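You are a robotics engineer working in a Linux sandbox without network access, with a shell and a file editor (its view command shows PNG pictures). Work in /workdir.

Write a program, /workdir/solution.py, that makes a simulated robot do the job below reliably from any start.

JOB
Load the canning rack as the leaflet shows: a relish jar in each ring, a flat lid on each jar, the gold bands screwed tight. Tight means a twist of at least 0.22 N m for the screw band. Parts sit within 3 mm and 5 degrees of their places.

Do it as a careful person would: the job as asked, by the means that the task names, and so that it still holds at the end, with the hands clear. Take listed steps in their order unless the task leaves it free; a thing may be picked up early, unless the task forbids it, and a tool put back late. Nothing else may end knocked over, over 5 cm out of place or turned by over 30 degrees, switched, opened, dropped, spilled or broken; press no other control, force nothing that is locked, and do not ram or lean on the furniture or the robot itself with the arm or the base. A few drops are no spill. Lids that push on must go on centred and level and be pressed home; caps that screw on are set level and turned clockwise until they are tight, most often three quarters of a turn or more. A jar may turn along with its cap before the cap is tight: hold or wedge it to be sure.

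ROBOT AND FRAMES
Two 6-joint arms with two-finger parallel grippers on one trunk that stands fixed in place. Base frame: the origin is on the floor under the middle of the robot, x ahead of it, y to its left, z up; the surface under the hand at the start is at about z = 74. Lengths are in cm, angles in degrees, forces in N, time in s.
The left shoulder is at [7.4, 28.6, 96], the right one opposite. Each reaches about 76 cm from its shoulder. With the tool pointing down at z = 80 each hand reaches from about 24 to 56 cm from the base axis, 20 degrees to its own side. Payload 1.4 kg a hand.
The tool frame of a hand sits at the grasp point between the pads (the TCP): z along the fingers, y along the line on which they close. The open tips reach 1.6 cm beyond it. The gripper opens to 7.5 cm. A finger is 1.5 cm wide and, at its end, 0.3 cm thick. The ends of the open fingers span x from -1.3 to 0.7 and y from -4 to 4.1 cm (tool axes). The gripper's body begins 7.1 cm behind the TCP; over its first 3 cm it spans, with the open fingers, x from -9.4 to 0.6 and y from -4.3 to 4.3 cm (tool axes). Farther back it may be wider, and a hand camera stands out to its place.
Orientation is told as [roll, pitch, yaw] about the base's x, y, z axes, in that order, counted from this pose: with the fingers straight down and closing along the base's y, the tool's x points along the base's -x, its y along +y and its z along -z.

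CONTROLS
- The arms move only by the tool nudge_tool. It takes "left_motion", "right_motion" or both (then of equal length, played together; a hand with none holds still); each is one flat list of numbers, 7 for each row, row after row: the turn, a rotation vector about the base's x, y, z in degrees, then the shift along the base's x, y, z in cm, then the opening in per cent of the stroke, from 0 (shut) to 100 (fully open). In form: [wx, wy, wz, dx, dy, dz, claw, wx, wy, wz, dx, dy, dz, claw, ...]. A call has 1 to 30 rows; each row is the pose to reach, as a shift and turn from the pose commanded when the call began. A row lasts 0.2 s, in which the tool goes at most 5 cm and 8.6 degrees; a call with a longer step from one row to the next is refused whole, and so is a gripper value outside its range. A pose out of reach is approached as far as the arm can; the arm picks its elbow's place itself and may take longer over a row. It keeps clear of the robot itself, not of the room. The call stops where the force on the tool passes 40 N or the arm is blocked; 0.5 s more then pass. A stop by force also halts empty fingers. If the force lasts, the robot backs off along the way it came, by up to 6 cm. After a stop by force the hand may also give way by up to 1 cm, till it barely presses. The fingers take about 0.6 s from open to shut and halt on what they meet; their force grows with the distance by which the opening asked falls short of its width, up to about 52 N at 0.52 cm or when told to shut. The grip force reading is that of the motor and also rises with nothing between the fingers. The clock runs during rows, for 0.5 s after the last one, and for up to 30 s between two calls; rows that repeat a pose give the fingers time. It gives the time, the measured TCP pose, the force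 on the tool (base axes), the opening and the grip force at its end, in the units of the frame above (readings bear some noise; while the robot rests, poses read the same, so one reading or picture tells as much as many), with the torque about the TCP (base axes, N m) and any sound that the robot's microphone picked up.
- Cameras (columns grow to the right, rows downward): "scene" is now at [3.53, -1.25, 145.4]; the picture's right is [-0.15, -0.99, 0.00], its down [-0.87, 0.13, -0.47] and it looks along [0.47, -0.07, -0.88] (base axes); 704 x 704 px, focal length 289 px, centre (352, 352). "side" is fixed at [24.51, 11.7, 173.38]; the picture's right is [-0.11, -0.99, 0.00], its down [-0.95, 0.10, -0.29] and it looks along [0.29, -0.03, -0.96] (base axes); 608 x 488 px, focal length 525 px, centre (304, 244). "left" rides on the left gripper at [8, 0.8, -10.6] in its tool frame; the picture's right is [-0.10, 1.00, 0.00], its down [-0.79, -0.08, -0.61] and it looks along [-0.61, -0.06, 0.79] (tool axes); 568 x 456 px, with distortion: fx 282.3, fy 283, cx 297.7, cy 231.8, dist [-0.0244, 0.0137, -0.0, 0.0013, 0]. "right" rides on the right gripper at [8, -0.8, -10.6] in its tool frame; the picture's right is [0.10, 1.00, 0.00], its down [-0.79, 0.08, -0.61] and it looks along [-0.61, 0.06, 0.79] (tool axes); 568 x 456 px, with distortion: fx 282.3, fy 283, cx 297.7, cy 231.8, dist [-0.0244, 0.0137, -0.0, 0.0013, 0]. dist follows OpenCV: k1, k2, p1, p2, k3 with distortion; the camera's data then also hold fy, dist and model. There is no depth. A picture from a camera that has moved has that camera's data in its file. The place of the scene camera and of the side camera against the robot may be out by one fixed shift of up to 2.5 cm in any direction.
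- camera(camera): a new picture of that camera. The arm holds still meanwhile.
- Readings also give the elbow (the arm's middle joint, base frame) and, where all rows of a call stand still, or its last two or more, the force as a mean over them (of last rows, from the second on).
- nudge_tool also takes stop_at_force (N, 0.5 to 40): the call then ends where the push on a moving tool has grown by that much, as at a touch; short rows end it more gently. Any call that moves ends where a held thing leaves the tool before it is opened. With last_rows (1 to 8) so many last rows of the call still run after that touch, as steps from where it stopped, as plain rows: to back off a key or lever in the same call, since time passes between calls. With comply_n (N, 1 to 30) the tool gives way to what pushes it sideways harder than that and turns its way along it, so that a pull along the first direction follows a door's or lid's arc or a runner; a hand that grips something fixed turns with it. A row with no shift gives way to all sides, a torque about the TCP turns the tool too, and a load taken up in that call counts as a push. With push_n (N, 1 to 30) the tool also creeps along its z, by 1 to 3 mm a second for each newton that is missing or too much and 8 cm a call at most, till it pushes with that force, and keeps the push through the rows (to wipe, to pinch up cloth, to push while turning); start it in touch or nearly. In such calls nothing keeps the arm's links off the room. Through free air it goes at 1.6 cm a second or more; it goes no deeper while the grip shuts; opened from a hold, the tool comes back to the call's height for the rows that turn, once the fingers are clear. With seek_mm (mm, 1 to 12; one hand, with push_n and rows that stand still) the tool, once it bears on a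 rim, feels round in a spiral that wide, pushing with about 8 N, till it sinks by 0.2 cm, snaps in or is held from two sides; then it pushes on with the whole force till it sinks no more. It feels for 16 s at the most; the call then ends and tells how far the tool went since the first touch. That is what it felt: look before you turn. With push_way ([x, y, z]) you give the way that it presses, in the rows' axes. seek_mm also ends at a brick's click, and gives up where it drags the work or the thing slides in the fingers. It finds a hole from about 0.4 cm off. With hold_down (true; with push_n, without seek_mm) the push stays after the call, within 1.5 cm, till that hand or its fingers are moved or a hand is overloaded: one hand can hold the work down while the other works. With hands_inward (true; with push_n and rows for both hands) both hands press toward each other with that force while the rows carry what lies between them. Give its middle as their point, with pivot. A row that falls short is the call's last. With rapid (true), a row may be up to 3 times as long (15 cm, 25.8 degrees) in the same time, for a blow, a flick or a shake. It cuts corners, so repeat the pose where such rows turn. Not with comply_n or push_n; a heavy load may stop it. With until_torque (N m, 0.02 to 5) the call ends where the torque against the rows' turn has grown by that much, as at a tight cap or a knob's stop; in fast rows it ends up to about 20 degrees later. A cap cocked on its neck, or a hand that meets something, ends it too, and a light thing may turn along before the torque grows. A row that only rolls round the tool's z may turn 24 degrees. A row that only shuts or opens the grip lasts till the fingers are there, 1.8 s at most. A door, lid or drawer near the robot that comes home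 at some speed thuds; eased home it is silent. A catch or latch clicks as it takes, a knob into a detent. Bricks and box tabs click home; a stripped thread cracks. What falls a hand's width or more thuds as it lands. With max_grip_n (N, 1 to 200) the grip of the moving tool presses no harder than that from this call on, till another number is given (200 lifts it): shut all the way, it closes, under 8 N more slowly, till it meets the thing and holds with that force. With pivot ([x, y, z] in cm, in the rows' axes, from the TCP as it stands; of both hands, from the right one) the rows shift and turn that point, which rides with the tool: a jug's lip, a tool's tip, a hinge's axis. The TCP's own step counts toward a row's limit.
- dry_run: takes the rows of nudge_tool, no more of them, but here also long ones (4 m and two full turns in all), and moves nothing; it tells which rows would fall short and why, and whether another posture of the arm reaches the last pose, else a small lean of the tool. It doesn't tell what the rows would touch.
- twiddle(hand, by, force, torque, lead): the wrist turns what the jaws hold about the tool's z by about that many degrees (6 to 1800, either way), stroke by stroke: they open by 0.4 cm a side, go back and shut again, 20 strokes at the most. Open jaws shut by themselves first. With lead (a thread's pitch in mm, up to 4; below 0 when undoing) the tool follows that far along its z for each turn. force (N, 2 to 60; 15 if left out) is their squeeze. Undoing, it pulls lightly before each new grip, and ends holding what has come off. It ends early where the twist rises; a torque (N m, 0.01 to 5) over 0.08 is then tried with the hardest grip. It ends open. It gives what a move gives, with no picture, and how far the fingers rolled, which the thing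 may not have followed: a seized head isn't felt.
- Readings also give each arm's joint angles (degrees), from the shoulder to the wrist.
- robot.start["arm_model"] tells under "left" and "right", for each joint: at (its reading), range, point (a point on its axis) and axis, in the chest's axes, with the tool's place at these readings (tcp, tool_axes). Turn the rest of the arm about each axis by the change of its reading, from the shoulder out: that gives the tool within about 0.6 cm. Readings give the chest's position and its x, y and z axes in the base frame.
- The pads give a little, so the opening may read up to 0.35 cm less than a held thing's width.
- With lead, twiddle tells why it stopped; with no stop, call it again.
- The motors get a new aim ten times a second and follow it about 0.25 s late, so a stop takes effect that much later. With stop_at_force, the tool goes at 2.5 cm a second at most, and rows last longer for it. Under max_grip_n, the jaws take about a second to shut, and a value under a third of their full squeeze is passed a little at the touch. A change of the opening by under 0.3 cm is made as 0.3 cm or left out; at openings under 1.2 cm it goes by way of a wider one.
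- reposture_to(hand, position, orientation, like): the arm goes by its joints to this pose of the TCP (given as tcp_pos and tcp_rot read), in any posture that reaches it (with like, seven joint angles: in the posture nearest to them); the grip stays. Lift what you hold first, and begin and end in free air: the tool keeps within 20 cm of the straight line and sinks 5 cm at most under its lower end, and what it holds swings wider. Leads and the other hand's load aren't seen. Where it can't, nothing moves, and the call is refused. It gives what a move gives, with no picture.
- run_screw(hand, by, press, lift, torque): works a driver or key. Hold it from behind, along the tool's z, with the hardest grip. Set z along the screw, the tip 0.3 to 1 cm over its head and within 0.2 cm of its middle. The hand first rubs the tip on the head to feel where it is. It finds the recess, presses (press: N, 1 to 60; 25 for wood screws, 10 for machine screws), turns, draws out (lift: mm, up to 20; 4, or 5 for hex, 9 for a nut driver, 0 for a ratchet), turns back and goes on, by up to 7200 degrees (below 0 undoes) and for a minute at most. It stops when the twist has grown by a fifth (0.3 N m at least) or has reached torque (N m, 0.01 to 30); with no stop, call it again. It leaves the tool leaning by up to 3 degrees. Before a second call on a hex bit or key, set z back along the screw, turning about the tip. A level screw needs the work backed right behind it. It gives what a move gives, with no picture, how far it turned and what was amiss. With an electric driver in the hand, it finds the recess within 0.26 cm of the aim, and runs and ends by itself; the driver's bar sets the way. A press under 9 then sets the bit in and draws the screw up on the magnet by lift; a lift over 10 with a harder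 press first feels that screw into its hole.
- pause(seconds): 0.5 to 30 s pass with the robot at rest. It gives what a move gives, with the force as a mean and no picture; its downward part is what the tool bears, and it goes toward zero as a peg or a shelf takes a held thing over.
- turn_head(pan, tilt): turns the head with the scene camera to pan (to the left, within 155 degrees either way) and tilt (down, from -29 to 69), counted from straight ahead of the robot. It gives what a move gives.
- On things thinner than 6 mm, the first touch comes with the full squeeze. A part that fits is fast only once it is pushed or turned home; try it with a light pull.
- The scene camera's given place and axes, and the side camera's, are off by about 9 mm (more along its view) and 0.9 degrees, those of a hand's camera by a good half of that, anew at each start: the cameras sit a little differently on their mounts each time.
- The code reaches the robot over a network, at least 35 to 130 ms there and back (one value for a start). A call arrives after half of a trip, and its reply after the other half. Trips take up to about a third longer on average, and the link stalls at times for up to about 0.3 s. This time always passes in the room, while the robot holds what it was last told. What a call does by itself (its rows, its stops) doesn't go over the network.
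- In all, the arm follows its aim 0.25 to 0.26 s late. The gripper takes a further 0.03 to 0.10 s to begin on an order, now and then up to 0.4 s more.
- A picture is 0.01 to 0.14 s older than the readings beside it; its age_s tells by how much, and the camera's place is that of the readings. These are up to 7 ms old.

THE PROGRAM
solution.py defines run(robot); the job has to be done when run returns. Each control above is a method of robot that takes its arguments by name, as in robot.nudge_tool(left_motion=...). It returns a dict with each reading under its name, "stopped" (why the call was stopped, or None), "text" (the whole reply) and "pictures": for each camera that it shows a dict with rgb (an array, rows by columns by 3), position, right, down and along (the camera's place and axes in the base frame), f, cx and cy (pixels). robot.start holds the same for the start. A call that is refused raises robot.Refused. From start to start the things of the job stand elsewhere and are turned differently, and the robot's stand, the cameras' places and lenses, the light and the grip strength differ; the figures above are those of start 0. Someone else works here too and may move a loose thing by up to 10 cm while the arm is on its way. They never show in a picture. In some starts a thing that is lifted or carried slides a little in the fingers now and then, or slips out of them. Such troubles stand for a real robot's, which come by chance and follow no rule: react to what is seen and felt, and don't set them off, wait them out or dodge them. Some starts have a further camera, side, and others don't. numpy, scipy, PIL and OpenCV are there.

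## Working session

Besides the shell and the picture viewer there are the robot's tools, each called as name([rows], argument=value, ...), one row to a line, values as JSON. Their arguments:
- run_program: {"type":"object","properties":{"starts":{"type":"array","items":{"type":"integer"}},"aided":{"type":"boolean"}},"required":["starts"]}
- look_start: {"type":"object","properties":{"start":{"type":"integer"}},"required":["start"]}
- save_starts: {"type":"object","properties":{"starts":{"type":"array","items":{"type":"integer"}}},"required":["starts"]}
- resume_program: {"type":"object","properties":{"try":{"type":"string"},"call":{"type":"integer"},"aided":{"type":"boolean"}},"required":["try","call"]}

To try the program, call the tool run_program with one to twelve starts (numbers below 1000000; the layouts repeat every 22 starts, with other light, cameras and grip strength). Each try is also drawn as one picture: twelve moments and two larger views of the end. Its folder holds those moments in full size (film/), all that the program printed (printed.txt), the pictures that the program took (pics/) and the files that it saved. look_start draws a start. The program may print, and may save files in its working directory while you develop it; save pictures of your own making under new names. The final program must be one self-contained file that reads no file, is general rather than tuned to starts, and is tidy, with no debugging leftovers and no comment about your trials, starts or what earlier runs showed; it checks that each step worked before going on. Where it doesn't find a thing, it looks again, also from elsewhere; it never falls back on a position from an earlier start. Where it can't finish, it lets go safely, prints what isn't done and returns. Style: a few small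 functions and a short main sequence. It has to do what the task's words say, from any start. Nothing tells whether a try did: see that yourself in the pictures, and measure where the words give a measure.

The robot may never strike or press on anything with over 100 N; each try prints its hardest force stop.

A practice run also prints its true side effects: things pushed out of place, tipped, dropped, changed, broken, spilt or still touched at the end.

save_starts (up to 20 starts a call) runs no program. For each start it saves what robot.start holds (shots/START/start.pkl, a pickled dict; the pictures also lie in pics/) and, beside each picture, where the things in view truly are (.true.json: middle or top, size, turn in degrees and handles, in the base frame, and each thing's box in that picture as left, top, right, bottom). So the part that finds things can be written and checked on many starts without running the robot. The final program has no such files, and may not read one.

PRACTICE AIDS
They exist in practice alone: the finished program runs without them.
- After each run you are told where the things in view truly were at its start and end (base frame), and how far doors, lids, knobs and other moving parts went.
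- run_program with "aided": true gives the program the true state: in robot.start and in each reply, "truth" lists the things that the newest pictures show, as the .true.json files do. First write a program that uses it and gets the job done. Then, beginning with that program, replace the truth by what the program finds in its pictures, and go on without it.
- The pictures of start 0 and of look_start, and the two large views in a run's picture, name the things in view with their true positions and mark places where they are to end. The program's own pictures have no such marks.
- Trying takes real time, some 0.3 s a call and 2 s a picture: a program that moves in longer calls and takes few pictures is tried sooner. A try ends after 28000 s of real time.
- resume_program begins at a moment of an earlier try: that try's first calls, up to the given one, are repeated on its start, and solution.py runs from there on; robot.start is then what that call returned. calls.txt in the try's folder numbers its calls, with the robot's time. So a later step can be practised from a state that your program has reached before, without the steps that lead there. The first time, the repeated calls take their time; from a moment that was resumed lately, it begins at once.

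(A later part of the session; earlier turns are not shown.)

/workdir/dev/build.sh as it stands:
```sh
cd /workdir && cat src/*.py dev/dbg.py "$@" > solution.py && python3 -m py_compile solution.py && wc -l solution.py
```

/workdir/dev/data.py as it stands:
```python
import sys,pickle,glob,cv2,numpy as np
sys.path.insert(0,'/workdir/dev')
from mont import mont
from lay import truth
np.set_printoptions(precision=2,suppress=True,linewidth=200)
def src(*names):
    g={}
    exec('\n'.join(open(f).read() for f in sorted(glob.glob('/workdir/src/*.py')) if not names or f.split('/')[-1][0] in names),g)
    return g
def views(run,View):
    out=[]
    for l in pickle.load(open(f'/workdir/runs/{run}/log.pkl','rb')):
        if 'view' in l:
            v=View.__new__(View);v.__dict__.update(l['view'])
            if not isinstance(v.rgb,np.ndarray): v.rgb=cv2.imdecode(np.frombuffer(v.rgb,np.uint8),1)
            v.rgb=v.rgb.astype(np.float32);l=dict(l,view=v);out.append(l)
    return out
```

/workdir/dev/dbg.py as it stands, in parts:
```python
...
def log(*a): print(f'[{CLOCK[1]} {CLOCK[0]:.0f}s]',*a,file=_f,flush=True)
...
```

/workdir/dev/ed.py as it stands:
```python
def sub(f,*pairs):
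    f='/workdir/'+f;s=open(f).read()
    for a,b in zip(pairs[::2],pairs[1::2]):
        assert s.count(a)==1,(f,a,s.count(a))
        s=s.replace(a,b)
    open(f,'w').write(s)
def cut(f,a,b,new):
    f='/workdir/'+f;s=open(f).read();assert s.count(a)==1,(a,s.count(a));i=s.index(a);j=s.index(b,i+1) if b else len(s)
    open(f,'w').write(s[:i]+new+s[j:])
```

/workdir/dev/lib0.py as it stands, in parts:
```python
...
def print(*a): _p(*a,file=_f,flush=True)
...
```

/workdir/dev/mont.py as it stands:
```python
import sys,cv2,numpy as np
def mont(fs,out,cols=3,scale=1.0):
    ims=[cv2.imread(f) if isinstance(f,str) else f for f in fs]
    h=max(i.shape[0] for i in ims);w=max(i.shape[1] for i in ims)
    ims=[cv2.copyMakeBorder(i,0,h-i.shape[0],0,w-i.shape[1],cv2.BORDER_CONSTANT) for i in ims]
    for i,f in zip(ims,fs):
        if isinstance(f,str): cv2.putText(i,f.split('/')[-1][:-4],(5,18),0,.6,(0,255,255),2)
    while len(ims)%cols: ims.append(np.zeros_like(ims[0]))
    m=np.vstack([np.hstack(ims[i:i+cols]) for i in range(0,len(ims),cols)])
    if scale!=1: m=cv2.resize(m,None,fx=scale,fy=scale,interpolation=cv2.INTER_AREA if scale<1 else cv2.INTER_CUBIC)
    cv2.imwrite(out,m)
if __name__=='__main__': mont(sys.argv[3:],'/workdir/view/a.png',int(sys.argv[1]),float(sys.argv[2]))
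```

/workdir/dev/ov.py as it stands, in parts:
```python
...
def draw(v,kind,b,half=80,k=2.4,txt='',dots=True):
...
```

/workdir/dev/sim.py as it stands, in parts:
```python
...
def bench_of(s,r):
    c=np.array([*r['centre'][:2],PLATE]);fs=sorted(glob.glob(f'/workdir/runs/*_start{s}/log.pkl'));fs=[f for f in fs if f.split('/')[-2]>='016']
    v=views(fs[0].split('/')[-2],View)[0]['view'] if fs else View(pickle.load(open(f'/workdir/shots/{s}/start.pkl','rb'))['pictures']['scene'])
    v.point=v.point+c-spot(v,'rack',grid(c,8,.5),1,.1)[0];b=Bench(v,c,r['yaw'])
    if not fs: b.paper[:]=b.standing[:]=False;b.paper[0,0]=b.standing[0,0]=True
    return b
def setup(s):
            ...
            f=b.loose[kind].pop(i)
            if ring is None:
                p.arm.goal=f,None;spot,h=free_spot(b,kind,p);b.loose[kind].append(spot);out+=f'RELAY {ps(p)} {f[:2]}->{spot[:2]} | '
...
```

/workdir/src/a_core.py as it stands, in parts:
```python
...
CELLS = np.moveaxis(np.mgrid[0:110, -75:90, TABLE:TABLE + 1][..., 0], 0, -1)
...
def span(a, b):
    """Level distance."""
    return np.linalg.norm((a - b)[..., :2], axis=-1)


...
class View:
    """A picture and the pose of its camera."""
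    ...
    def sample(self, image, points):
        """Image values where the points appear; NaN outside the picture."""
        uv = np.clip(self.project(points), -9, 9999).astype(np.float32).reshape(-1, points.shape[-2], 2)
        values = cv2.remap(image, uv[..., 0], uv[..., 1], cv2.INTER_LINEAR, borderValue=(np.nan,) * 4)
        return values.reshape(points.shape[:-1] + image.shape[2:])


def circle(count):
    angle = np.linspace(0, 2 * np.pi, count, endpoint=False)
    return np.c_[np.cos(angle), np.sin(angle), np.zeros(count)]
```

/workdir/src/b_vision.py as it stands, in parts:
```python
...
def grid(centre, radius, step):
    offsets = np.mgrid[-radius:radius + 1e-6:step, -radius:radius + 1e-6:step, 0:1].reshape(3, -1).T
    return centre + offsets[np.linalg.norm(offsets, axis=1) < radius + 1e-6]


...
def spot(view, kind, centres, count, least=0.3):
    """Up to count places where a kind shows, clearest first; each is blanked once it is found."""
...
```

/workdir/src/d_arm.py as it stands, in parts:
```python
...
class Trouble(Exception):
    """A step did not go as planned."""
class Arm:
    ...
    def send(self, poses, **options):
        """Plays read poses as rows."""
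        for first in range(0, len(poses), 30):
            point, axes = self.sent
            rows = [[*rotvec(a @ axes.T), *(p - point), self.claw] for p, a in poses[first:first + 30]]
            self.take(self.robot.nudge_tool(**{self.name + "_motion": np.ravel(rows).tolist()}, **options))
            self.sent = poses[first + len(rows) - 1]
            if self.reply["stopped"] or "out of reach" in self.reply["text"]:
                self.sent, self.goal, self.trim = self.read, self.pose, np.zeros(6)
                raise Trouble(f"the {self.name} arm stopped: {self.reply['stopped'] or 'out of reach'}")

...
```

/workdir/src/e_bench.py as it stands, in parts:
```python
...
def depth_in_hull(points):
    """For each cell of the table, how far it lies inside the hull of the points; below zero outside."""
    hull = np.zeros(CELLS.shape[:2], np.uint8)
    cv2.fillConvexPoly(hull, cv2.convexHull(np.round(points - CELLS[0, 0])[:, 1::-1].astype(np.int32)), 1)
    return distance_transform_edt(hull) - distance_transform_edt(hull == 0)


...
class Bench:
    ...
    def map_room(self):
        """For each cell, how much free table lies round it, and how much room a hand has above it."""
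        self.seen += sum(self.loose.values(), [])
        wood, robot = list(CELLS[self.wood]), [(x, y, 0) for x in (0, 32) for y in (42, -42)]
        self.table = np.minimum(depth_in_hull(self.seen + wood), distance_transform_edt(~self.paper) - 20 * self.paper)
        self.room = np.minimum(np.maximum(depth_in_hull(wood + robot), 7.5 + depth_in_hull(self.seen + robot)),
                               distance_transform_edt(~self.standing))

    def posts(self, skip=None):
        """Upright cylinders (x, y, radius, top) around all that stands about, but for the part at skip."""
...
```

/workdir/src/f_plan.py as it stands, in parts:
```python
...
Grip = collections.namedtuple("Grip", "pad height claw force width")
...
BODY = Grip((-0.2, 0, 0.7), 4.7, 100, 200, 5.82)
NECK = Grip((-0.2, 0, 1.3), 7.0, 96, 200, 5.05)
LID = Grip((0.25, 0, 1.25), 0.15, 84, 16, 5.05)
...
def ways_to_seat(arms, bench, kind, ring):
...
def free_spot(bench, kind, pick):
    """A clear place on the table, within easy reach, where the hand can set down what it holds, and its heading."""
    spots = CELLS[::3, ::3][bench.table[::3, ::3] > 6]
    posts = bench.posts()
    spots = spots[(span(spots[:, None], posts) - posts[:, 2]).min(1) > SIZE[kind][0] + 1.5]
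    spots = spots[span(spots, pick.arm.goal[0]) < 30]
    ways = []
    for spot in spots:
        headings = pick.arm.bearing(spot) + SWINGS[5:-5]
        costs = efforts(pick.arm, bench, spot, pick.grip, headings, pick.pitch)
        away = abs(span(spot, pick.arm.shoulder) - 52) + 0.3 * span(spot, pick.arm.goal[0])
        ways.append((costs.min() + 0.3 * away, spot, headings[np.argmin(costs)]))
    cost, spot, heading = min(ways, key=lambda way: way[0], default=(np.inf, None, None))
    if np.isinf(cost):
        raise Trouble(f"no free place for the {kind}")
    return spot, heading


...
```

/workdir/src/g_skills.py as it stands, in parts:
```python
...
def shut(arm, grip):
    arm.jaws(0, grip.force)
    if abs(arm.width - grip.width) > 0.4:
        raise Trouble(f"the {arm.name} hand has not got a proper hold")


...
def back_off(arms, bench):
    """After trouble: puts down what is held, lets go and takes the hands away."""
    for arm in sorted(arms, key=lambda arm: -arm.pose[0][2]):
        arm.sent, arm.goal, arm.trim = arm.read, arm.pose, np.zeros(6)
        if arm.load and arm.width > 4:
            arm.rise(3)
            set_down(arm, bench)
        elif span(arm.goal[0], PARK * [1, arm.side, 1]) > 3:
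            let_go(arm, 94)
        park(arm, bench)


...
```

```bash
cd /workdir && ls runs/019_start1/pics | tail -12; ls runs/019_start0/pics | tail -12; python3 - <<'E'
import sys,glob,cv2
sys.path.insert(0,'dev')
from mont import mont
a=sorted(glob.glob('runs/019_start1/pics/*left.png'))[-2:]+sorted(glob.glob('runs/019_start0/pics/*left.png'))[-2:]
mont([cv2.resize(cv2.imread(f),None,fx=.8,fy=.8) for f in a],'view/a.png',4)
E
grep "^\[" runs/019_start1/out.txt | grep -n "fit#\|shut" | cut -c1-120
```

```text
106_left.json
106_left.png
119_left.json
119_left.png
132_left.json
132_left.png
139_left.json
139_left.png
148_scene.json
148_scene.png
153_scene.json
153_scene.png
146_left.json
146_left.png
152_left.json
152_left.png
163_scene.json
163_scene.png
166_left.json
166_left.png
173_left.json
173_left.png
182_scene.json
182_scene.png
7:[35 64s]    fit#14 jar moved [-0.15  0.01  0.05] s0.40 err [ 0.45 -0.89  0.05] t0
8:[41 73s]    shut w5.82 trim[-0.07 -0.06 -0.03]
10:[45 80s]    fit#15 jar moved [ 0.09 -0.03 -0.02] s0.34 err [-0.37 -1.45  0.06] t0
17:[62 106s]    fit#17 jar moved [-0.03 -0.02 -0.  ] s0.38 err [ 1.17 -1.22  0.01] t0
18:[68 115s]    shut w5.82 trim[ 0.38  0.85 -0.13]
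20:[72 123s]    fit#18 jar moved [ 0.27 -0.03 -0.16] s0.32 err [ 0.51 -1.17 -0.14] t0
27:[86 144s]    fit#20 jar moved [-0.18 -0.24 -0.04] s0.42 err [ 0.53 -1.84 -0.04] t0
28:[92 153s]    shut w5.76 trim[ 0.04 -0.01  0.14]
30:[97 161s]    fit#21 jar moved [-0.07 -0.06  0.42] s0.30 err [-0.28 -1.45  0.2 ] t0
37:[114 188s]    fit#23 jar moved [-0.45  0.    0.06] s0.37 err [ 0.78 -1.42  0.06] t0
```

View /workdir/view/a.png

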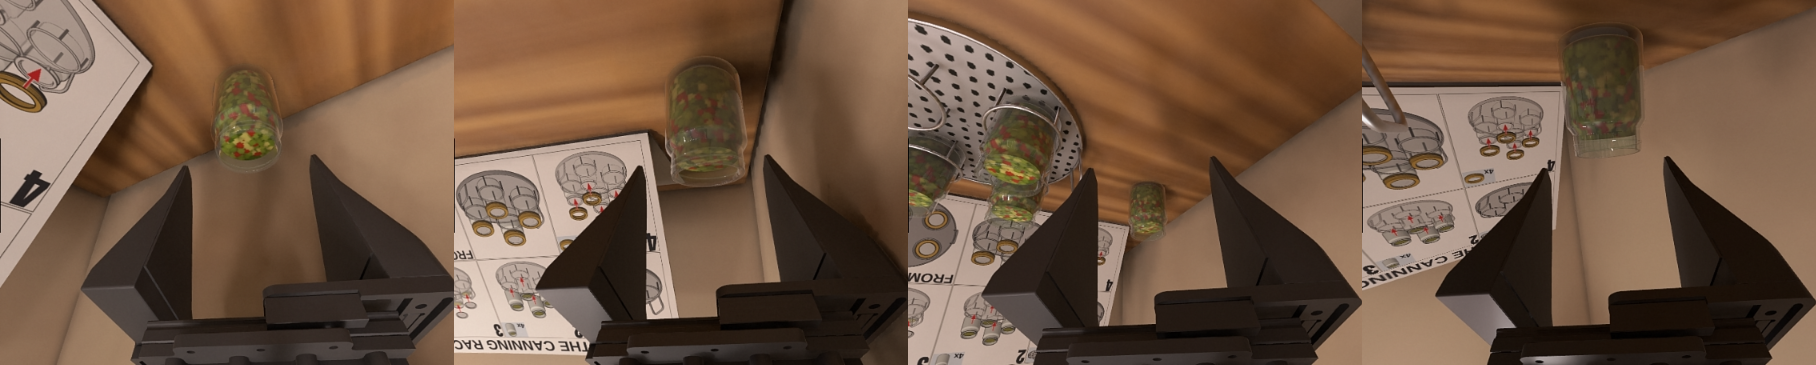

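```bash
cd /workdir/dev && cat > t26.py <<'E'
from sim import *
ims=[]
for s in range(22):
    arms,b=setup(s);D=depth_in_hull(list(CELLS[b.wood])+[(x, y, 0) for x in (0, 32) for y in (42, -42)])
    P=np.array(sum(b.loose.values(),[]));d=map_coordinates(D,(P-CELLS[0,0]).T[:2],order=1)
    print(s,np.sort(d)[:3].round(1),end=' | ')
    fs=[f for f in sorted(glob.glob(f'/workdir/runs/*_start{s}/log.pkl')) if f.split('/')[-2]>='016']
    v=views(fs[0].split('/')[-2],View)[0]['view'] if fs else View(pickle.load(open(f'/workdir/shots/{s}/start.pkl','rb'))['pictures']['scene'])
    v.point=v.point+b.centre-spot(v,'rack',grid(b.centre,8,.5),1,.1)[0]
    C=np.moveaxis(np.mgrid[0:110:.5,-75:90:.5,74:75][...,0],0,-1)
    im=np.clip(np.nan_to_num(v.sample(v.rgb,C))[...,::-1]*1.3,0,255).astype(np.uint8).copy()
    for c in cv2.findContours((cv2.resize(D,None,fx=2,fy=2)>0).astype(np.uint8),cv2.RETR_LIST,cv2.CHAIN_APPROX_NONE)[0]: cv2.drawContours(im,[c],0,(0,255,0),1)
    for p in P: cv2.circle(im,(int((p[1]+75)*2),int(p[0]*2)),2,(255,0,0),-1)
    im=im[::-1,::-1][10:200,10:310].copy();cv2.putText(im,str(s),(3,14),0,.5,(0,255,255));ims.append(im)
mont(ims,'/workdir/view/a.png',6)
E
python3 t26.py 2>&1 | tail -5
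```

```text
0 [ 9.4 10.7 17.6] | 1 [ 6.8  7.8 19.5] | 2 [ 8.5 13.4 19.4] | 3 [-5.9  4.7 14.8] | 4 [ 9.6 17.2 18.9] | 5 [-20.7 -17.  -11.9] | 6 [ 8.8  9.8 16.7] | 7 [ 6.1  9.7 18.8] | 8 [-2.2  5.4  5.5] | 9 [ 8.3  9.8 10. ] | 10 [0.2 0.8 1.5] | 11 [ 6.9 14.4 18.1] | 12 [1.9 7.2 7.4] | 13 [ 6.9 19.7 21.3] | 14 [-0.2  4.9  9.7] | 15 [-14.9  -6.3  -3. ] | 16 [-0.6  1.8  5.6] | 17 [-8.1  1.8  2.3] | 18 [-10.5   6.2  17.5] | 19 [ 2.2  3.2 13.4] | 20 [17.9 18.8 21.3] | 21 [-4.4 -2.2  4.2] | 
```

View /workdir/view/a.png

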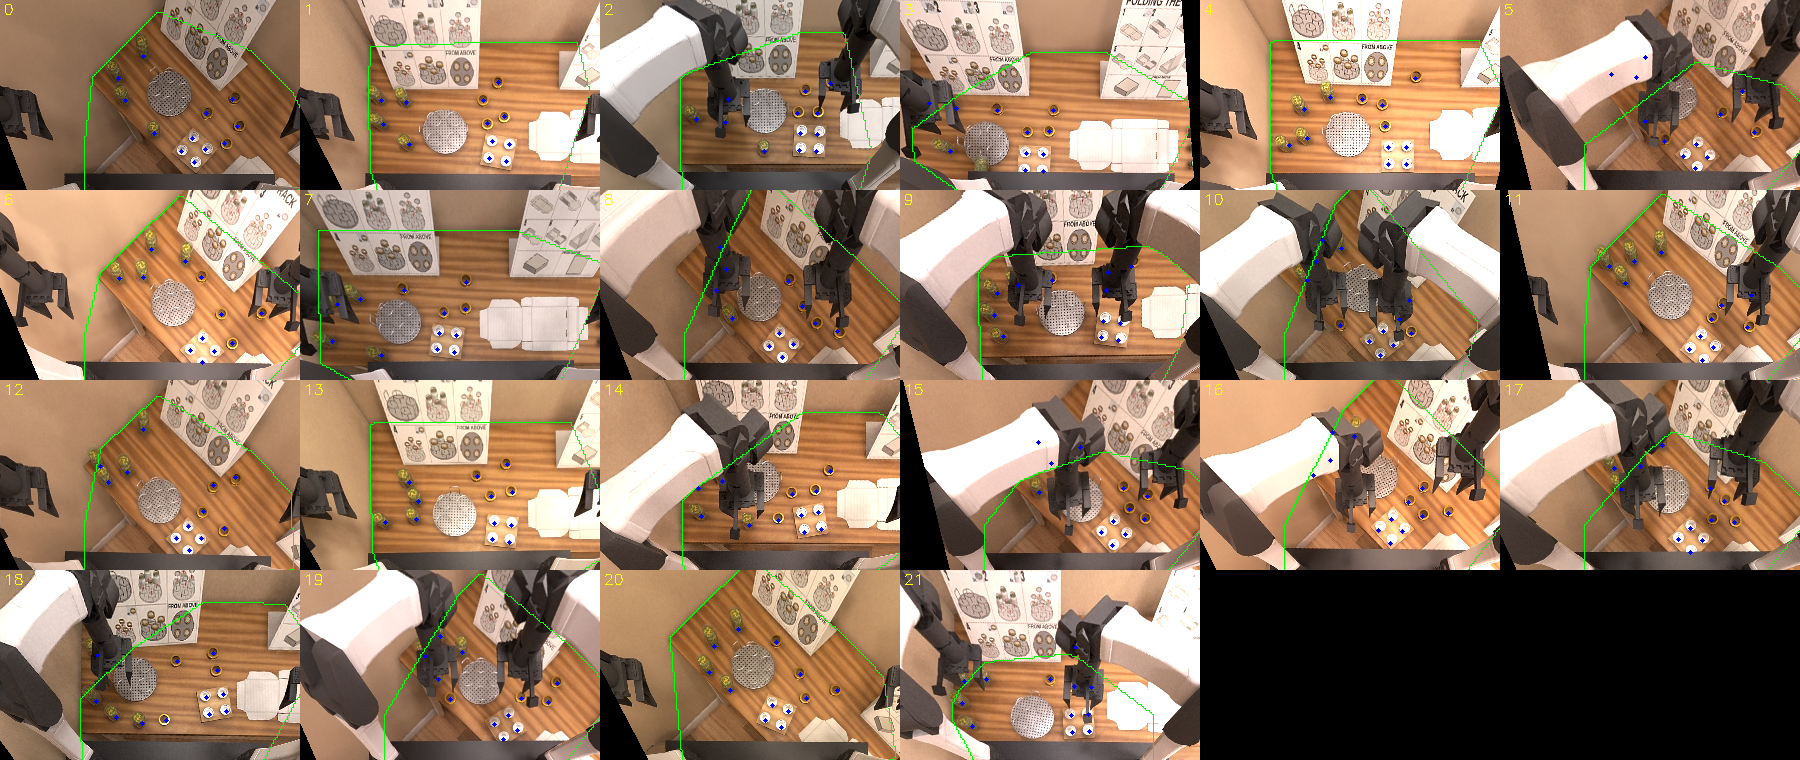

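```bash
cd /workdir/dev && python3 - <<'E'
from ed import *
sub('src/e_bench.py','np.maximum(depth_in_hull(wood + robot), 7.5 + depth_in_hull(self.seen + robot))','np.maximum(depth_in_hull(wood + robot) - 1.2, 5.3 + depth_in_hull(self.seen + robot))')
sub('src/f_plan.py','span(spots[:, None], posts)','span(spots[:, None], posts[:, :3])','NECK = Grip((-0.2, 0, 1.3), 7.0, 96, 200, 5.05)','NECK = Grip((-0.2, 0, 1.3), 7.15, 96, 200, 5.3)')
sub('src/d_arm.py','''            if self.reply["stopped"] or "out of reach" in self.reply["text"]:''','''            if self.reply["stopped"] or f"row {len(rows)} " in self.reply["text"]:''')
sub('src/g_skills.py','''        arm.sent, arm.goal, arm.trim = arm.read, arm.pose, np.zeros(6)
''','''        arm.goal, arm.trim = arm.pose, np.zeros(6)
''','raise Trouble(f"the {arm.name} hand has not got a proper hold")','raise Trouble(f"the {arm.name} hand has no proper hold (width {arm.width} cm)")')
E
grep -h "out of reach" ../runs/*/out.txt | cut -c1-260 | sort | uniq | awk 'NR%4==1' | head -8; python3 sim.py 1 7 12 13 0 4 2>&1 | cut -c1-260
```

```text
    raise Trouble(f"the {self.name} arm stopped: {self.reply['stopped'] or 'out of reach'}")
[126 211s]    !! None left hand out of reach, approached as far as the arm can: row 3 (row 3: joint 4 at its end (1 is at the shoulder); short by 1.2 cm and 0.0 degrees)
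== 1 [4, 4, 4]
   jar l p20 h0 c0.0 -> h-26 c3.5 | l p25 h2 c0.2 -> h-39 c3.9 | l p30 h100 c1.5 -> h-31 c4.3 | l p40 h76 c1.7 -> h-19 c5.1 | 
   lid l p20 h-63 c3.9 -> h-31 c0.0 | l p20 h-69 c3.9 -> h-19 c0.0 | l p20 h-56 c3.9 -> h-26 c0.0 | r p20 h21 c3.9 -> h53 c0.0 | 
   band l p20 h-27 c0.3 -> h59 c0.8 | l p40 h-49 c1.0 -> h71 c1.8 | r p25 h25 c0.2 -> h119 c1.4 | r p30 h15 c0.8 -> h138 c1.4 | 
   time 13
== 7 [4, 4, 4]
   jar l p20 h29 c0.0 -> h19 c3.5 | l p20 h71 c0.4 -> h15 c3.5 | l p25 h11 c0.6 -> h0 c3.9 | l p40 h89 c1.4 -> h40 c5.5 | 
   lid l p20 h-28 c3.9 -> h0 c0.0 | l p20 h-42 c3.9 -> h15 c0.0 | l p20 h-61 c4.0 -> h19 c0.0 | l p20 h-56 c4.1 -> h0 c0.0 | 
   band l p20 h-36 c0.0 -> h90 c0.8 | l p20 h-25 c0.0 -> h105 c0.8 | l p30 h-28 c0.9 -> h109 c1.3 | l p20 h93 c1.9 -> h90 c0.8 | 
   time 11
== 12 [4, 4, 4]
   jar l p20 h1 c0.0 -> h-39 c3.5 | l p20 h-10 c0.0 -> h-28 c3.5 | l p45 h55 c1.9 -> h-27 c5.3 | no hand can get at a jar
   lid l p20 h-59 c3.9 -> h-27 c0.0 | l p20 h-57 c3.9 -> h-40 c0.0 | l p20 h-67 c3.9 -> h-39 c0.0 | l p20 h-91 c4.3 -> h-28 c0.0 | 
   band l p25 h-54 c0.4 -> h47 c1.2 | r p20 h6 c0.0 -> h120 c0.9 | r p30 h-10 c0.7 -> h108 c1.7 | r p35 h47 c1.6 -> h131 c1.6 | 
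   time 12
== 13 [4, 4, 4]
   jar l p20 h-6 c0.0 -> h-26 c3.5 | l p20 h-6 c0.0 -> h-38 c3.5 | l p20 h0 c0.0 -> h-33 c3.5 | l p35 h84 c1.5 -> h-56 c4.8 | 
   lid l p20 h-65 c3.9 -> h-26 c0.0 | l p20 h-70 c3.9 -> h-33 c0.0 | l p20 h-57 c3.9 -> h-46 c0.0 | r p20 h20 c3.9 -> h42 c0.0 | 
   band l p25 h-35 c0.7 -> h64 c1.1 | r p20 h12 c0.0 -> h133 c1.0 | r p25 h11 c0.7 -> h141 c1.1 | r p35 h7 c1.0 -> h122 c1.7 | 
   time 13
== 0 [4, 4, 4]
Traceback (most recent call last):
  File "/workdir/dev/sim.py", line 35, in <module>
    q=ways_to_seat([p.arm],b,kind,ring)[p.arm,p.grip,p.pitch];b.held[ring]+=1;out+=f'{ps(p)} -> h{q.heading:.0f} c{q.cost:.1f} | '
      ~~~~~~~~~~~~~~~~~~~~~~~~~~~~~~~~~^^^^^^^^^^^^^^^^^^^^^^
KeyError: (<Arm object at 0x7f4f8cb5b850>, Grip(pad=(-0.2, 0, 1.3), height=7.15, claw=96, force=200, width=5.3), np.int64(68))
```

```bash
cd /workdir/dev && python3 - <<'E'
from ed import *
sub('src/d_arm.py','''            if self.reply["stopped"] or f"row {len(rows)} " in self.reply["text"]:''','''            short = "out of reach" in self.reply["text"] and np.linalg.norm(self.read[0] - self.sent[0]) > 2.5
            if self.reply["stopped"] or short:''')
sub('dev/sim.py',"if ring is None:","if ring is None or (p.arm,p.grip,p.pitch) not in ways_to_seat([p.arm],b,kind,ring):")
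E
sh build.sh
```

```text
1292 solution.py
```

run_program(starts=[1,0], aided=true)

```text
start 1: the program ran to its end; ended at 371 s after 214 calls; force stops 0; side effects: none; picture: runs/020_start1/film.png
truly, at the start (base frame, cm): canning rack middle [39.0, 12.0, 76.6], turned -88.0 degrees; relish jar middle [42.5, 43.0, 77.9], turned 112.0 degrees; flat lid middle [25.9, -9.6, 76.4], turned -101.0 degrees; relish jar middle [54.9, 44.2, 77.9], turned -173.0 degrees; flat lid middle [24.3, -18.1, 76.4], turned -101.0 degrees; relish jar middle [32.6, 30.0, 77.9], turned 137.0 degrees; flat lid middle [34.1, -11.1, 76.4], turned -101.0 degrees; relish jar middle [53.8, 31.5, 77.9], turned 34.0 degrees; flat lid middle [32.5, -19.6, 76.4], turned -101.0 degrees; screw band middle [43.0, -9.0, 74.7], turned -90.0 degrees; screw band middle [46.6, -17.3, 74.7], turned -85.0 degrees; screw band middle [54.9, -6.8, 74.7], turned 86.0 degrees; screw band middle [63.6, -14.1, 74.7], turned 141.0 degrees; peg board middle [29.2, -14.6, 75.1], turned -101.0 degrees; white pizza box lid flap middle [37.5, -31.9, 74.1], turned to 0.0 degrees (shut 90.0, open 0.0); white pizza box left lid wing middle [27.4, -42.2, 74.1], turned to 0.0 degrees (shut 90.0, open 0.0)
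truly, at the end (base frame, cm): canning rack middle [39.0, 12.0, 76.6], turned -88.0 degrees; relish jar middle [43.7, 16.9, 78.7], turned 93.0 degrees; flat lid middle [51.5, 1.8, 74.2], turned -39.0 degrees; relish jar middle [34.3, 7.2, 78.7], turned 62.0 degrees; flat lid middle [34.0, 17.1, 82.7], turned -54.0 degrees; relish jar middle [34.0, 16.4, 78.7], turned 113.0 degrees; flat lid middle [43.9, 7.6, 82.7], turned -76.0 degrees; relish jar middle [44.0, 7.4, 78.7], turned 11.0 degrees; flat lid middle [34.3, 7.2, 82.6], turned -69.0 degrees; screw band middle [43.0, -9.0, 74.7], turned -90.0 degrees; screw band middle [46.6, -17.3, 74.7], turned -85.0 degrees; screw band middle [54.9, -6.8, 74.7], turned 86.0 degrees; screw band middle [63.6, -14.1, 74.7], turned 141.0 degrees; white pizza box left lid wing middle [27.4, -42.2, 74.1], turned to 0.0 degrees (shut 90.0, open 0.0); white pizza box lid middle [37.5, -42.5, 74.1], turned to 0.0 degrees (shut 90.0, open 0.0); white pizza box lid flap middle [37.5, -31.9, 74.1], turned to 0.0 degrees (shut 90.0, open 0.0)
truly, parts that move: white pizza box lid flap turns from 90 (shut) to 0 (open) degrees: 0 at the start, 0 to 0 on the way, 0 at the end; white pizza box left lid wing turns from 90 (shut) to 0 (open) degrees: 0 at the start, 0 to 0 on the way, 0 at the end; white pizza box lid turns from 90 (shut) to 0 (open) degrees: 0 at the start, 0 to 0 on the way, 0 at the end
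the lid is not where it should be
no hand can get at a lid
no hand can get at a lid
no hand can get at a lid

start 0: the program ran to its end; ended at 463 s after 287 calls; force stops 0; side effects: cn lid4 is still touched; picture: runs/020_start0/film.png
truly, at the start (base frame, cm): canning rack middle [57.5, 0.4, 76.6], turned -138.0 degrees; relish jar middle [54.5, 22.4, 77.9], turned 130.0 degrees; flat lid middle [29.4, -5.8, 76.4], turned -131.0 degrees; relish jar middle [65.8, 25.9, 77.9], turned 83.0 degrees; flat lid middle [23.8, -12.3, 76.4], turned -131.0 degrees; relish jar middle [38.2, 7.5, 77.9], turned -98.0 degrees; flat lid middle [35.7, -11.3, 76.4], turned -131.0 degrees; relish jar middle [76.9, 13.0, 77.9], turned -154.0 degrees; flat lid middle [30.1, -17.8, 76.4], turned -131.0 degrees; screw band middle [48.0, -18.1, 74.7], turned 134.0 degrees; screw band middle [33.1, -27.4, 74.7], turned -138.0 degrees; screw band middle [55.4, -31.4, 74.7], turned -160.0 degrees; screw band middle [41.8, -33.6, 74.7], turned 142.0 degrees; peg board middle [29.7, -11.8, 75.1], turned -131.0 degrees; white pizza box lid flap middle [21.6, -31.4, 74.1], turned to 0.0 degrees (shut 90.0, open 0.0); white pizza box lid middle [14.1, -38.9, 74.1], turned to 0.0 degrees (shut 90.0, open 0.0)
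truly, at the end (base frame, cm): canning rack middle [58.0, -0.2, 76.6], turned -135.0 degrees; relish jar middle [58.2, 6.5, 78.7], turned 118.0 degrees; flat lid middle [41.8, 9.4, 74.2], turned 179.0 degrees; relish jar middle [58.2, -7.2, 78.7], turned 51.0 degrees; flat lid middle [23.8, -12.3, 76.4], turned -131.0 degrees; relish jar middle [64.9, -0.1, 78.7], turned -118.0 degrees; flat lid middle [57.5, -17.1, 74.2], turned -131.0 degrees; relish jar middle [51.4, -0.1, 78.7], turned -180.0 degrees; flat lid middle [64.7, -0.7, 87.7], turned 178.0 degrees; screw band middle [48.0, -18.1, 74.7], turned 134.0 degrees; screw band middle [33.1, -27.4, 74.7], turned -138.0 degrees; screw band middle [55.4, -31.4, 74.7], turned -160.0 degrees; screw band middle [41.8, -33.6, 74.7], turned 142.0 degrees; canning leaflet middle [80.7, -16.4, 87.3], turned -136.0 degrees; peg board middle [29.7, -11.8, 75.1], turned -131.0 degrees
truly, parts that move: white pizza box lid flap turns from 90 (shut) to 0 (open) degrees: 0 at the start, 0 to 0 on the way, 0 at the end; white pizza box lid turns from 90 (shut) to 0 (open) degrees: 0 at the start, 0 to 0 on the way, 0 at the end; white pizza box right lid wing turns from 90 (shut) to 0 (open) degrees: 0 at the start, 0 to 0 on the way, 0 at the end
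the jar does not go into its ring
the lid is not where it should be
the lid is not where it should be
the lid is not where it should be
```

```bash
cd /workdir; grep "^\[" runs/020_start1/out.txt | sed -n '/NEXT lid/,$p' | sed 's/ rack \[.*//; s/^\[[0-9]* //' | cut -c1-130 | head -52; echo; grep "^\[" runs/020_start0/out.txt | sed -n '/NEXT jar \[7/,$p' | sed 's/ rack \[.*//; s/^\[[0-9]* //' | cut -c1-130 | head -64
```

```text
202s] NEXT lid [ 23.28 -18.68  76.2 ] l p20 h-70 c4.1 ring 0
208s]  note#25  l(31,-21)1.6 l(23,-19)1.5 l(33,-12)1.4 [0, 4, 4]
208s]  plan l p20 h-71 c4.1 -> l p20 h-27 c0.0
212s]    fit#26 lid moved [-0.02  0.05  0.09] s0.63 err [-1.3  -0.67  0.05] t0
221s]    shut w4.96 trim[ 0.03 -0.11  0.1 ]
230s]    sight#27 True err [-0.06 -1.07 -0.05] -2.4
230s]    fit#27 lid moved [ 0.13 -0.12  0.06] s0.23 err [ 0.3  -1.04 -0.25] t0
230s]    fit#27 jar moved [ 0.19 -0.13  0.  ] s0.32 err [ 0.19 -0.88 -0.04] t0
230s]    over: held [ 0.12 -0.05  1.39] target-ring [ 0.19 -0.13  7.65]
236s]    low  jar [ 0.14 -0.11  0.  ] y112 t0 lid [-0.2  0.2  1.3] y-57 t1
242s]    fit#28 lid moved [-0.21  0.58  0.04] s0.47 err [ 0.18 -0.9  -0.1 ] t6
242s]  SEATED  jar [-0.06 -0.21  0.  ] y113 t0 lid [0.  0.7 0.1] y-54 t6
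242s] NEXT lid [ 31.25 -20.66  76.21] r p20 h20 c4.0 ring 1
251s]  note#29  l(25,-10)1.0 l(33,-12)1.3 l(31,-21)1.4 b(42,-10)1.4 b(46,-19)1.7 [0, 3, 4]
251s]  plan r p20 h20 c4.1 -> r p20 h52 c0.0
255s]    fit#30 lid moved [-0.01 -0.13  0.05] s0.39 err [-1.12 -1.06  0.  ] t0
263s]    shut w4.93 trim[0.2  0.05 0.07]
271s]    sight#31 True err [-0.21 -1.11 -0.05] -2.4
271s]    fit#31 lid moved [ 0.11 -0.03 -0.17] s0.21 err [-0.21 -0.71 -0.41] t1
271s]    fit#31 jar moved [ 0.06  0.25 -0.01] s0.41 err [-0.27 -0.81 -0.06] t0
271s]    over: held [ 0.32 -0.11  1.57] target-ring [0.06 0.25 7.65]
278s]    low  jar [-0.09  0.14  0.  ] y62 t0 lid [-0.2 -0.3  1.2] y-69 t1
283s]    fit#32 lid moved [-0.04 -0.06 -0.16] s0.30 err [-0.31 -0.87 -0.21] t0
283s]  SEATED  jar [-0.09  0.14  0.  ] y62 t0 lid [ 0.  0. -0.] y-69 t0
283s] NEXT lid [ 33.29 -12.06  76.2 ] l p20 h-57 c4.1 ring 2
294s]  note#33  l(33,-12)1.5 l(25,-10)1.3 b(42,-10)1.7 b(45,-19)2.0 [0, 2, 4]
294s]  plan l p20 h-57 c4.0 -> l p20 h-33 c0.0
301s]    fit#34 lid moved [0.   0.07 0.07] s0.62 err [-1.03 -1.06  0.04] t0
310s]    shut w5.02 trim[ 0.03  0.07 -0.09]
317s]    sight#35 False err [-0.21 -1.11 -0.05] -2.4
317s]    fit#35 lid moved [ 0.28 -0.28 -0.07] s0.22 err [ 0.08 -1.43 -0.28] t1
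317s]    fit#35 jar moved [ 0.35  0.03 -0.  ] s0.36 err [-0.12 -1.3  -0.05] t0
317s]    over: held [-0.04 -0.09  1.59] target-ring [0.35 0.03 7.65]
324s]    low  jar [0.06 0.01 0.  ] y11 t0 lid [-0.2  0.4  1.2] y-76 t1
329s]    fit#36 lid moved [-0.06  0.06 -0.13] s0.56 err [-0.08 -1.44 -0.28] t3
329s]  SEATED  jar [0.06 0.01 0.  ] y11 t0 lid [-0.1  0.2  0.1] y-76 t3
329s] NEXT lid [ 24.86 -10.38  76.2 ] l p20 h-65 c4.1 ring 3
334s]  note#37  l(25,-10)1.2 [0, 1, 4]
334s]  plan l p20 h-65 c4.0 -> l p20 h-21 c0.0
338s]    fit#38 lid moved [0.07 0.11 0.1 ] s0.62 err [-0.88 -0.64  0.06] t0
344s]    shut w4.99 trim[ 0.16 -0.06 -0.16]
351s]    sight#39 True err [-0.05 -1.09 -0.06] -2.4
351s]    fit#39 lid moved [-0.1  -0.02  0.07] s0.15 err [ 0.13 -1.28 -0.06] t0
351s] TROUBLE the lid is not where it should be @ ['load_next', 'seat_lid', 'bring_over', 'refit']
353s]  SETDOWN [51.  0. 74.] -3.690067525979785
370s] TROUBLE no hand can get at a lid @ ['load_next', 'next_move']
370s] TROUBLE no hand can get at a lid @ ['load_next', 'next_move']
370s] TROUBLE no hand can get at a lid @ ['load_next', 'next_move']
370s] END 0 2  jar [-0.06 -0.21  0.  ] y113 t0 lid [0.  0.7 0.1] y-54 t6
370s] END 1 2  jar [-0.09  0.14  0.  ] y62 t0 lid [ 0.  0. -0.] y-69 t0
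370s] END 2 2  jar [0.06 0.01 0.  ] y11 t0 lid [-0.1  0.2  0.1] y-76 t3
370s] END 3 1  jar [ 0.09 -0.04  0.  ] y93 t0

206s] NEXT jar [77.85 12.32 74.  ] lN p68 h-14 c7.6 ring 1
211s]  note#25  j(78,12)1.3 [1, 4, 4]
211s]  plan lN p68 h-14 c7.5 -> None
216s]    fit#26 jar moved [-0.56 -0.09  0.12] s0.14 err [ 0.09 -1.2   0.13] t0
224s]    shut w4.92 trim[-0.01  0.    0.05]
226s]  SETDOWN [57. 18. 74.] -13.240519915187205
237s] NEXT jar [57. 18. 74.] l p25 h-13 c0.2 ring 1
241s]  note#27  j(58,18)0.9 [1, 4, 4]
241s]  plan l p25 h-14 c0.2 -> l p25 h-34 c3.7
244s]    fit#28 jar moved [-0.15  0.14  0.06] s0.42 err [ 0.39 -0.63  0.07] t0
252s]    shut w5.85 trim[ 0.03  0.02 -0.16]
259s]    sight#29 True err [ 0.08 -0.94  0.02] -1.7
259s]    fit#29 jar moved [-0.66  0.48 -0.32] s0.33 err [-0.11 -0.44  1.36] t0
259s]    over: held [2.66 0.03 4.9 ] target-ring [0. 0. 0.]
265s]    low  jar [ 0.16 -0.2   2.1 ] y-167 t1
273s]    sight#30 True err [ 0.19 -0.83  0.07] -1.6
273s]    fit#30 jar moved [-0.12  0.16  0.01] s0.32 err [-0.11 -0.18  1.44] t0
273s]    over: held [2.82 0.1  4.82] target-ring [0. 0. 0.]
278s]    low  jar [ 0.66 -0.7   2.7 ] y-167 t1
281s]    lag [ 1.79 -1.09  3.97] jar {'speed': 3, 'rest': 2}
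285s]    sight#31 True err [ 0.14 -0.99  0.11] -1.8
285s]    fit#31 jar moved [-0.09 -0.02 -0.05] s0.37 err [-0.12 -0.48  1.36] t6
285s]    over: held [2.9  0.03 4.84] target-ring [0. 0. 0.]
290s]    low  jar [ 0.46 -0.4   2.4 ] y-167 t6
293s]    lag [-0.12  0.07  1.52] jar {'speed': 3, 'rest': 2}
293s] TROUBLE the jar does not go into its ring @ ['load_next', 'seat_jar']
295s]  SETDOWN [42. -3. 74.] -42.510447078000844
301s]    lag [-0.01  0.07  1.56] jar {'speed': 3, 'rest': 2}
308s] NEXT jar [42. -3. 74.] r p20 h37 c0.0 ring 1
314s]  note#32  j(42,-3)0.3 [1, 4, 4]
314s]  plan r p20 h37 c0.0 -> r p20 h33 c3.1
318s]    fit#33 jar moved [-0.04 -0.35  0.04] s0.41 err [-0.06 -0.65  0.04] t0
326s]    shut w5.77 trim[-0.11 -0.03 -0.01]
333s]    sight#34 True err [ 0.16 -0.92  0.09] -1.9
333s]    fit#34 jar moved [ 0.07 -0.07  0.13] s0.45 err [ 0.14 -0.78  0.12] t0
333s]    over: held [ 1.34 -0.09  5.  ] target-ring [0. 0. 0.]
339s]    low  jar [0.06 0.1  3.4 ] y-180 t0
345s]  SEATED  jar [0.16 0.1  0.  ] y-180 t0
345s] NEXT lid [ 35.41 -12.39  76.2 ] r p45 h11 c6.2 ring 3
350s]  note#35  l(29,-6)0.3 l(35,-12)0.5 b(47,-19)0.9 [0, 4, 4]
350s]  plan r p45 h12 c6.0 -> r p45 h26 c2.3
354s]    fit#36 lid moved [ 0.31  0.   -0.24] s0.43 err [-0.   -0.36 -0.28] t0
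364s]    shut w4.96 trim[-0.16  0.04 -0.19]
371s]    sight#37 False err [ 0.16 -0.92  0.09] -1.9
371s]    fit#37 lid moved [-0.58 -0.34  0.22] s0.14 err [-0.21 -1.09  0.1 ] t1
371s] TROUBLE the lid is not where it should be @ ['load_next', 'seat_lid', 'bring_over', 'refit']
373s]  SETDOWN [ 57. -18.  74.] 13.240519915187205
388s] NEXT lid [29.22 -6.05 76.21] r p45 h76 c6.1 ring 3
394s]  note#38  l(29,-6)0.4 l(23,-12)0.4 [0, 4, 4]
394s]  plan r p45 h76 c6.1 -> r p45 h26 c2.3
397s]    fit#39 lid moved [-0.04  0.28 -0.19] s0.37 err [-0.29  0.01 -0.23] t0
406s]    shut w4.96 trim[-0.1   0.15 -0.08]
417s]    sight#40 False err [ 0.16 -0.92  0.09] -1.9
417s]    fit#40 lid moved [-0.73 -0.45  0.18] s0.14 err [-0.37 -1.08  0.18] t0
417s] TROUBLE the lid is not where it should be @ ['load_next', 'seat_lid', 'bring_over', 'refit']
418s]  SETDOWN [42.  9. 74.] 27.290610042638534
434s] NEXT lid [ 29.7  -18.96  76.2 ] r p45 h75 c6.4 ring 3
440s]  note#41  l(24,-12)0.3 l(30,-18)0.5 [0, 4, 4]
440s]  plan r p45 h77 c6.5 -> r p45 h26 c2.3
444s]    fit#42 lid moved [ 0.03  0.03 -0.05] s0.45 err [-0.38 -0.22 -0.12] t0
453s]    shut w5.0 trim[0.03 0.16 0.04]
462s]    sight#43 False err [ 0.16 -0.92  0.09] -1.9
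462s]    fit#43 lid moved [-0.8  -0.47  0.17] s0.14 err [-0.59 -1.03  0.17] t0
462s] TROUBLE the lid is not where it should be @ ['load_next', 'seat_lid', 'bring_over', 'refit']
```

```bash
cd /workdir/dev && python3 - <<'E'
from ov import *
ims=[]
for run,idx in (('020_start1',(26,27,28,31,35,36,39)),('020_start0',(36,37,29,26))):
    L=views(run,View)
    for i in idx:
        for f in L[i]['fits'][:2 if i==27 else 1]: ims.append(draw(L[i]['view'],f[0],f[4],half=95,k=2,txt=f"{i} {L[i]['tag']} {f[5]:.2f}"))
mont(ims,'/workdir/view/a.png',4)
E
```

```text
(no output)
```

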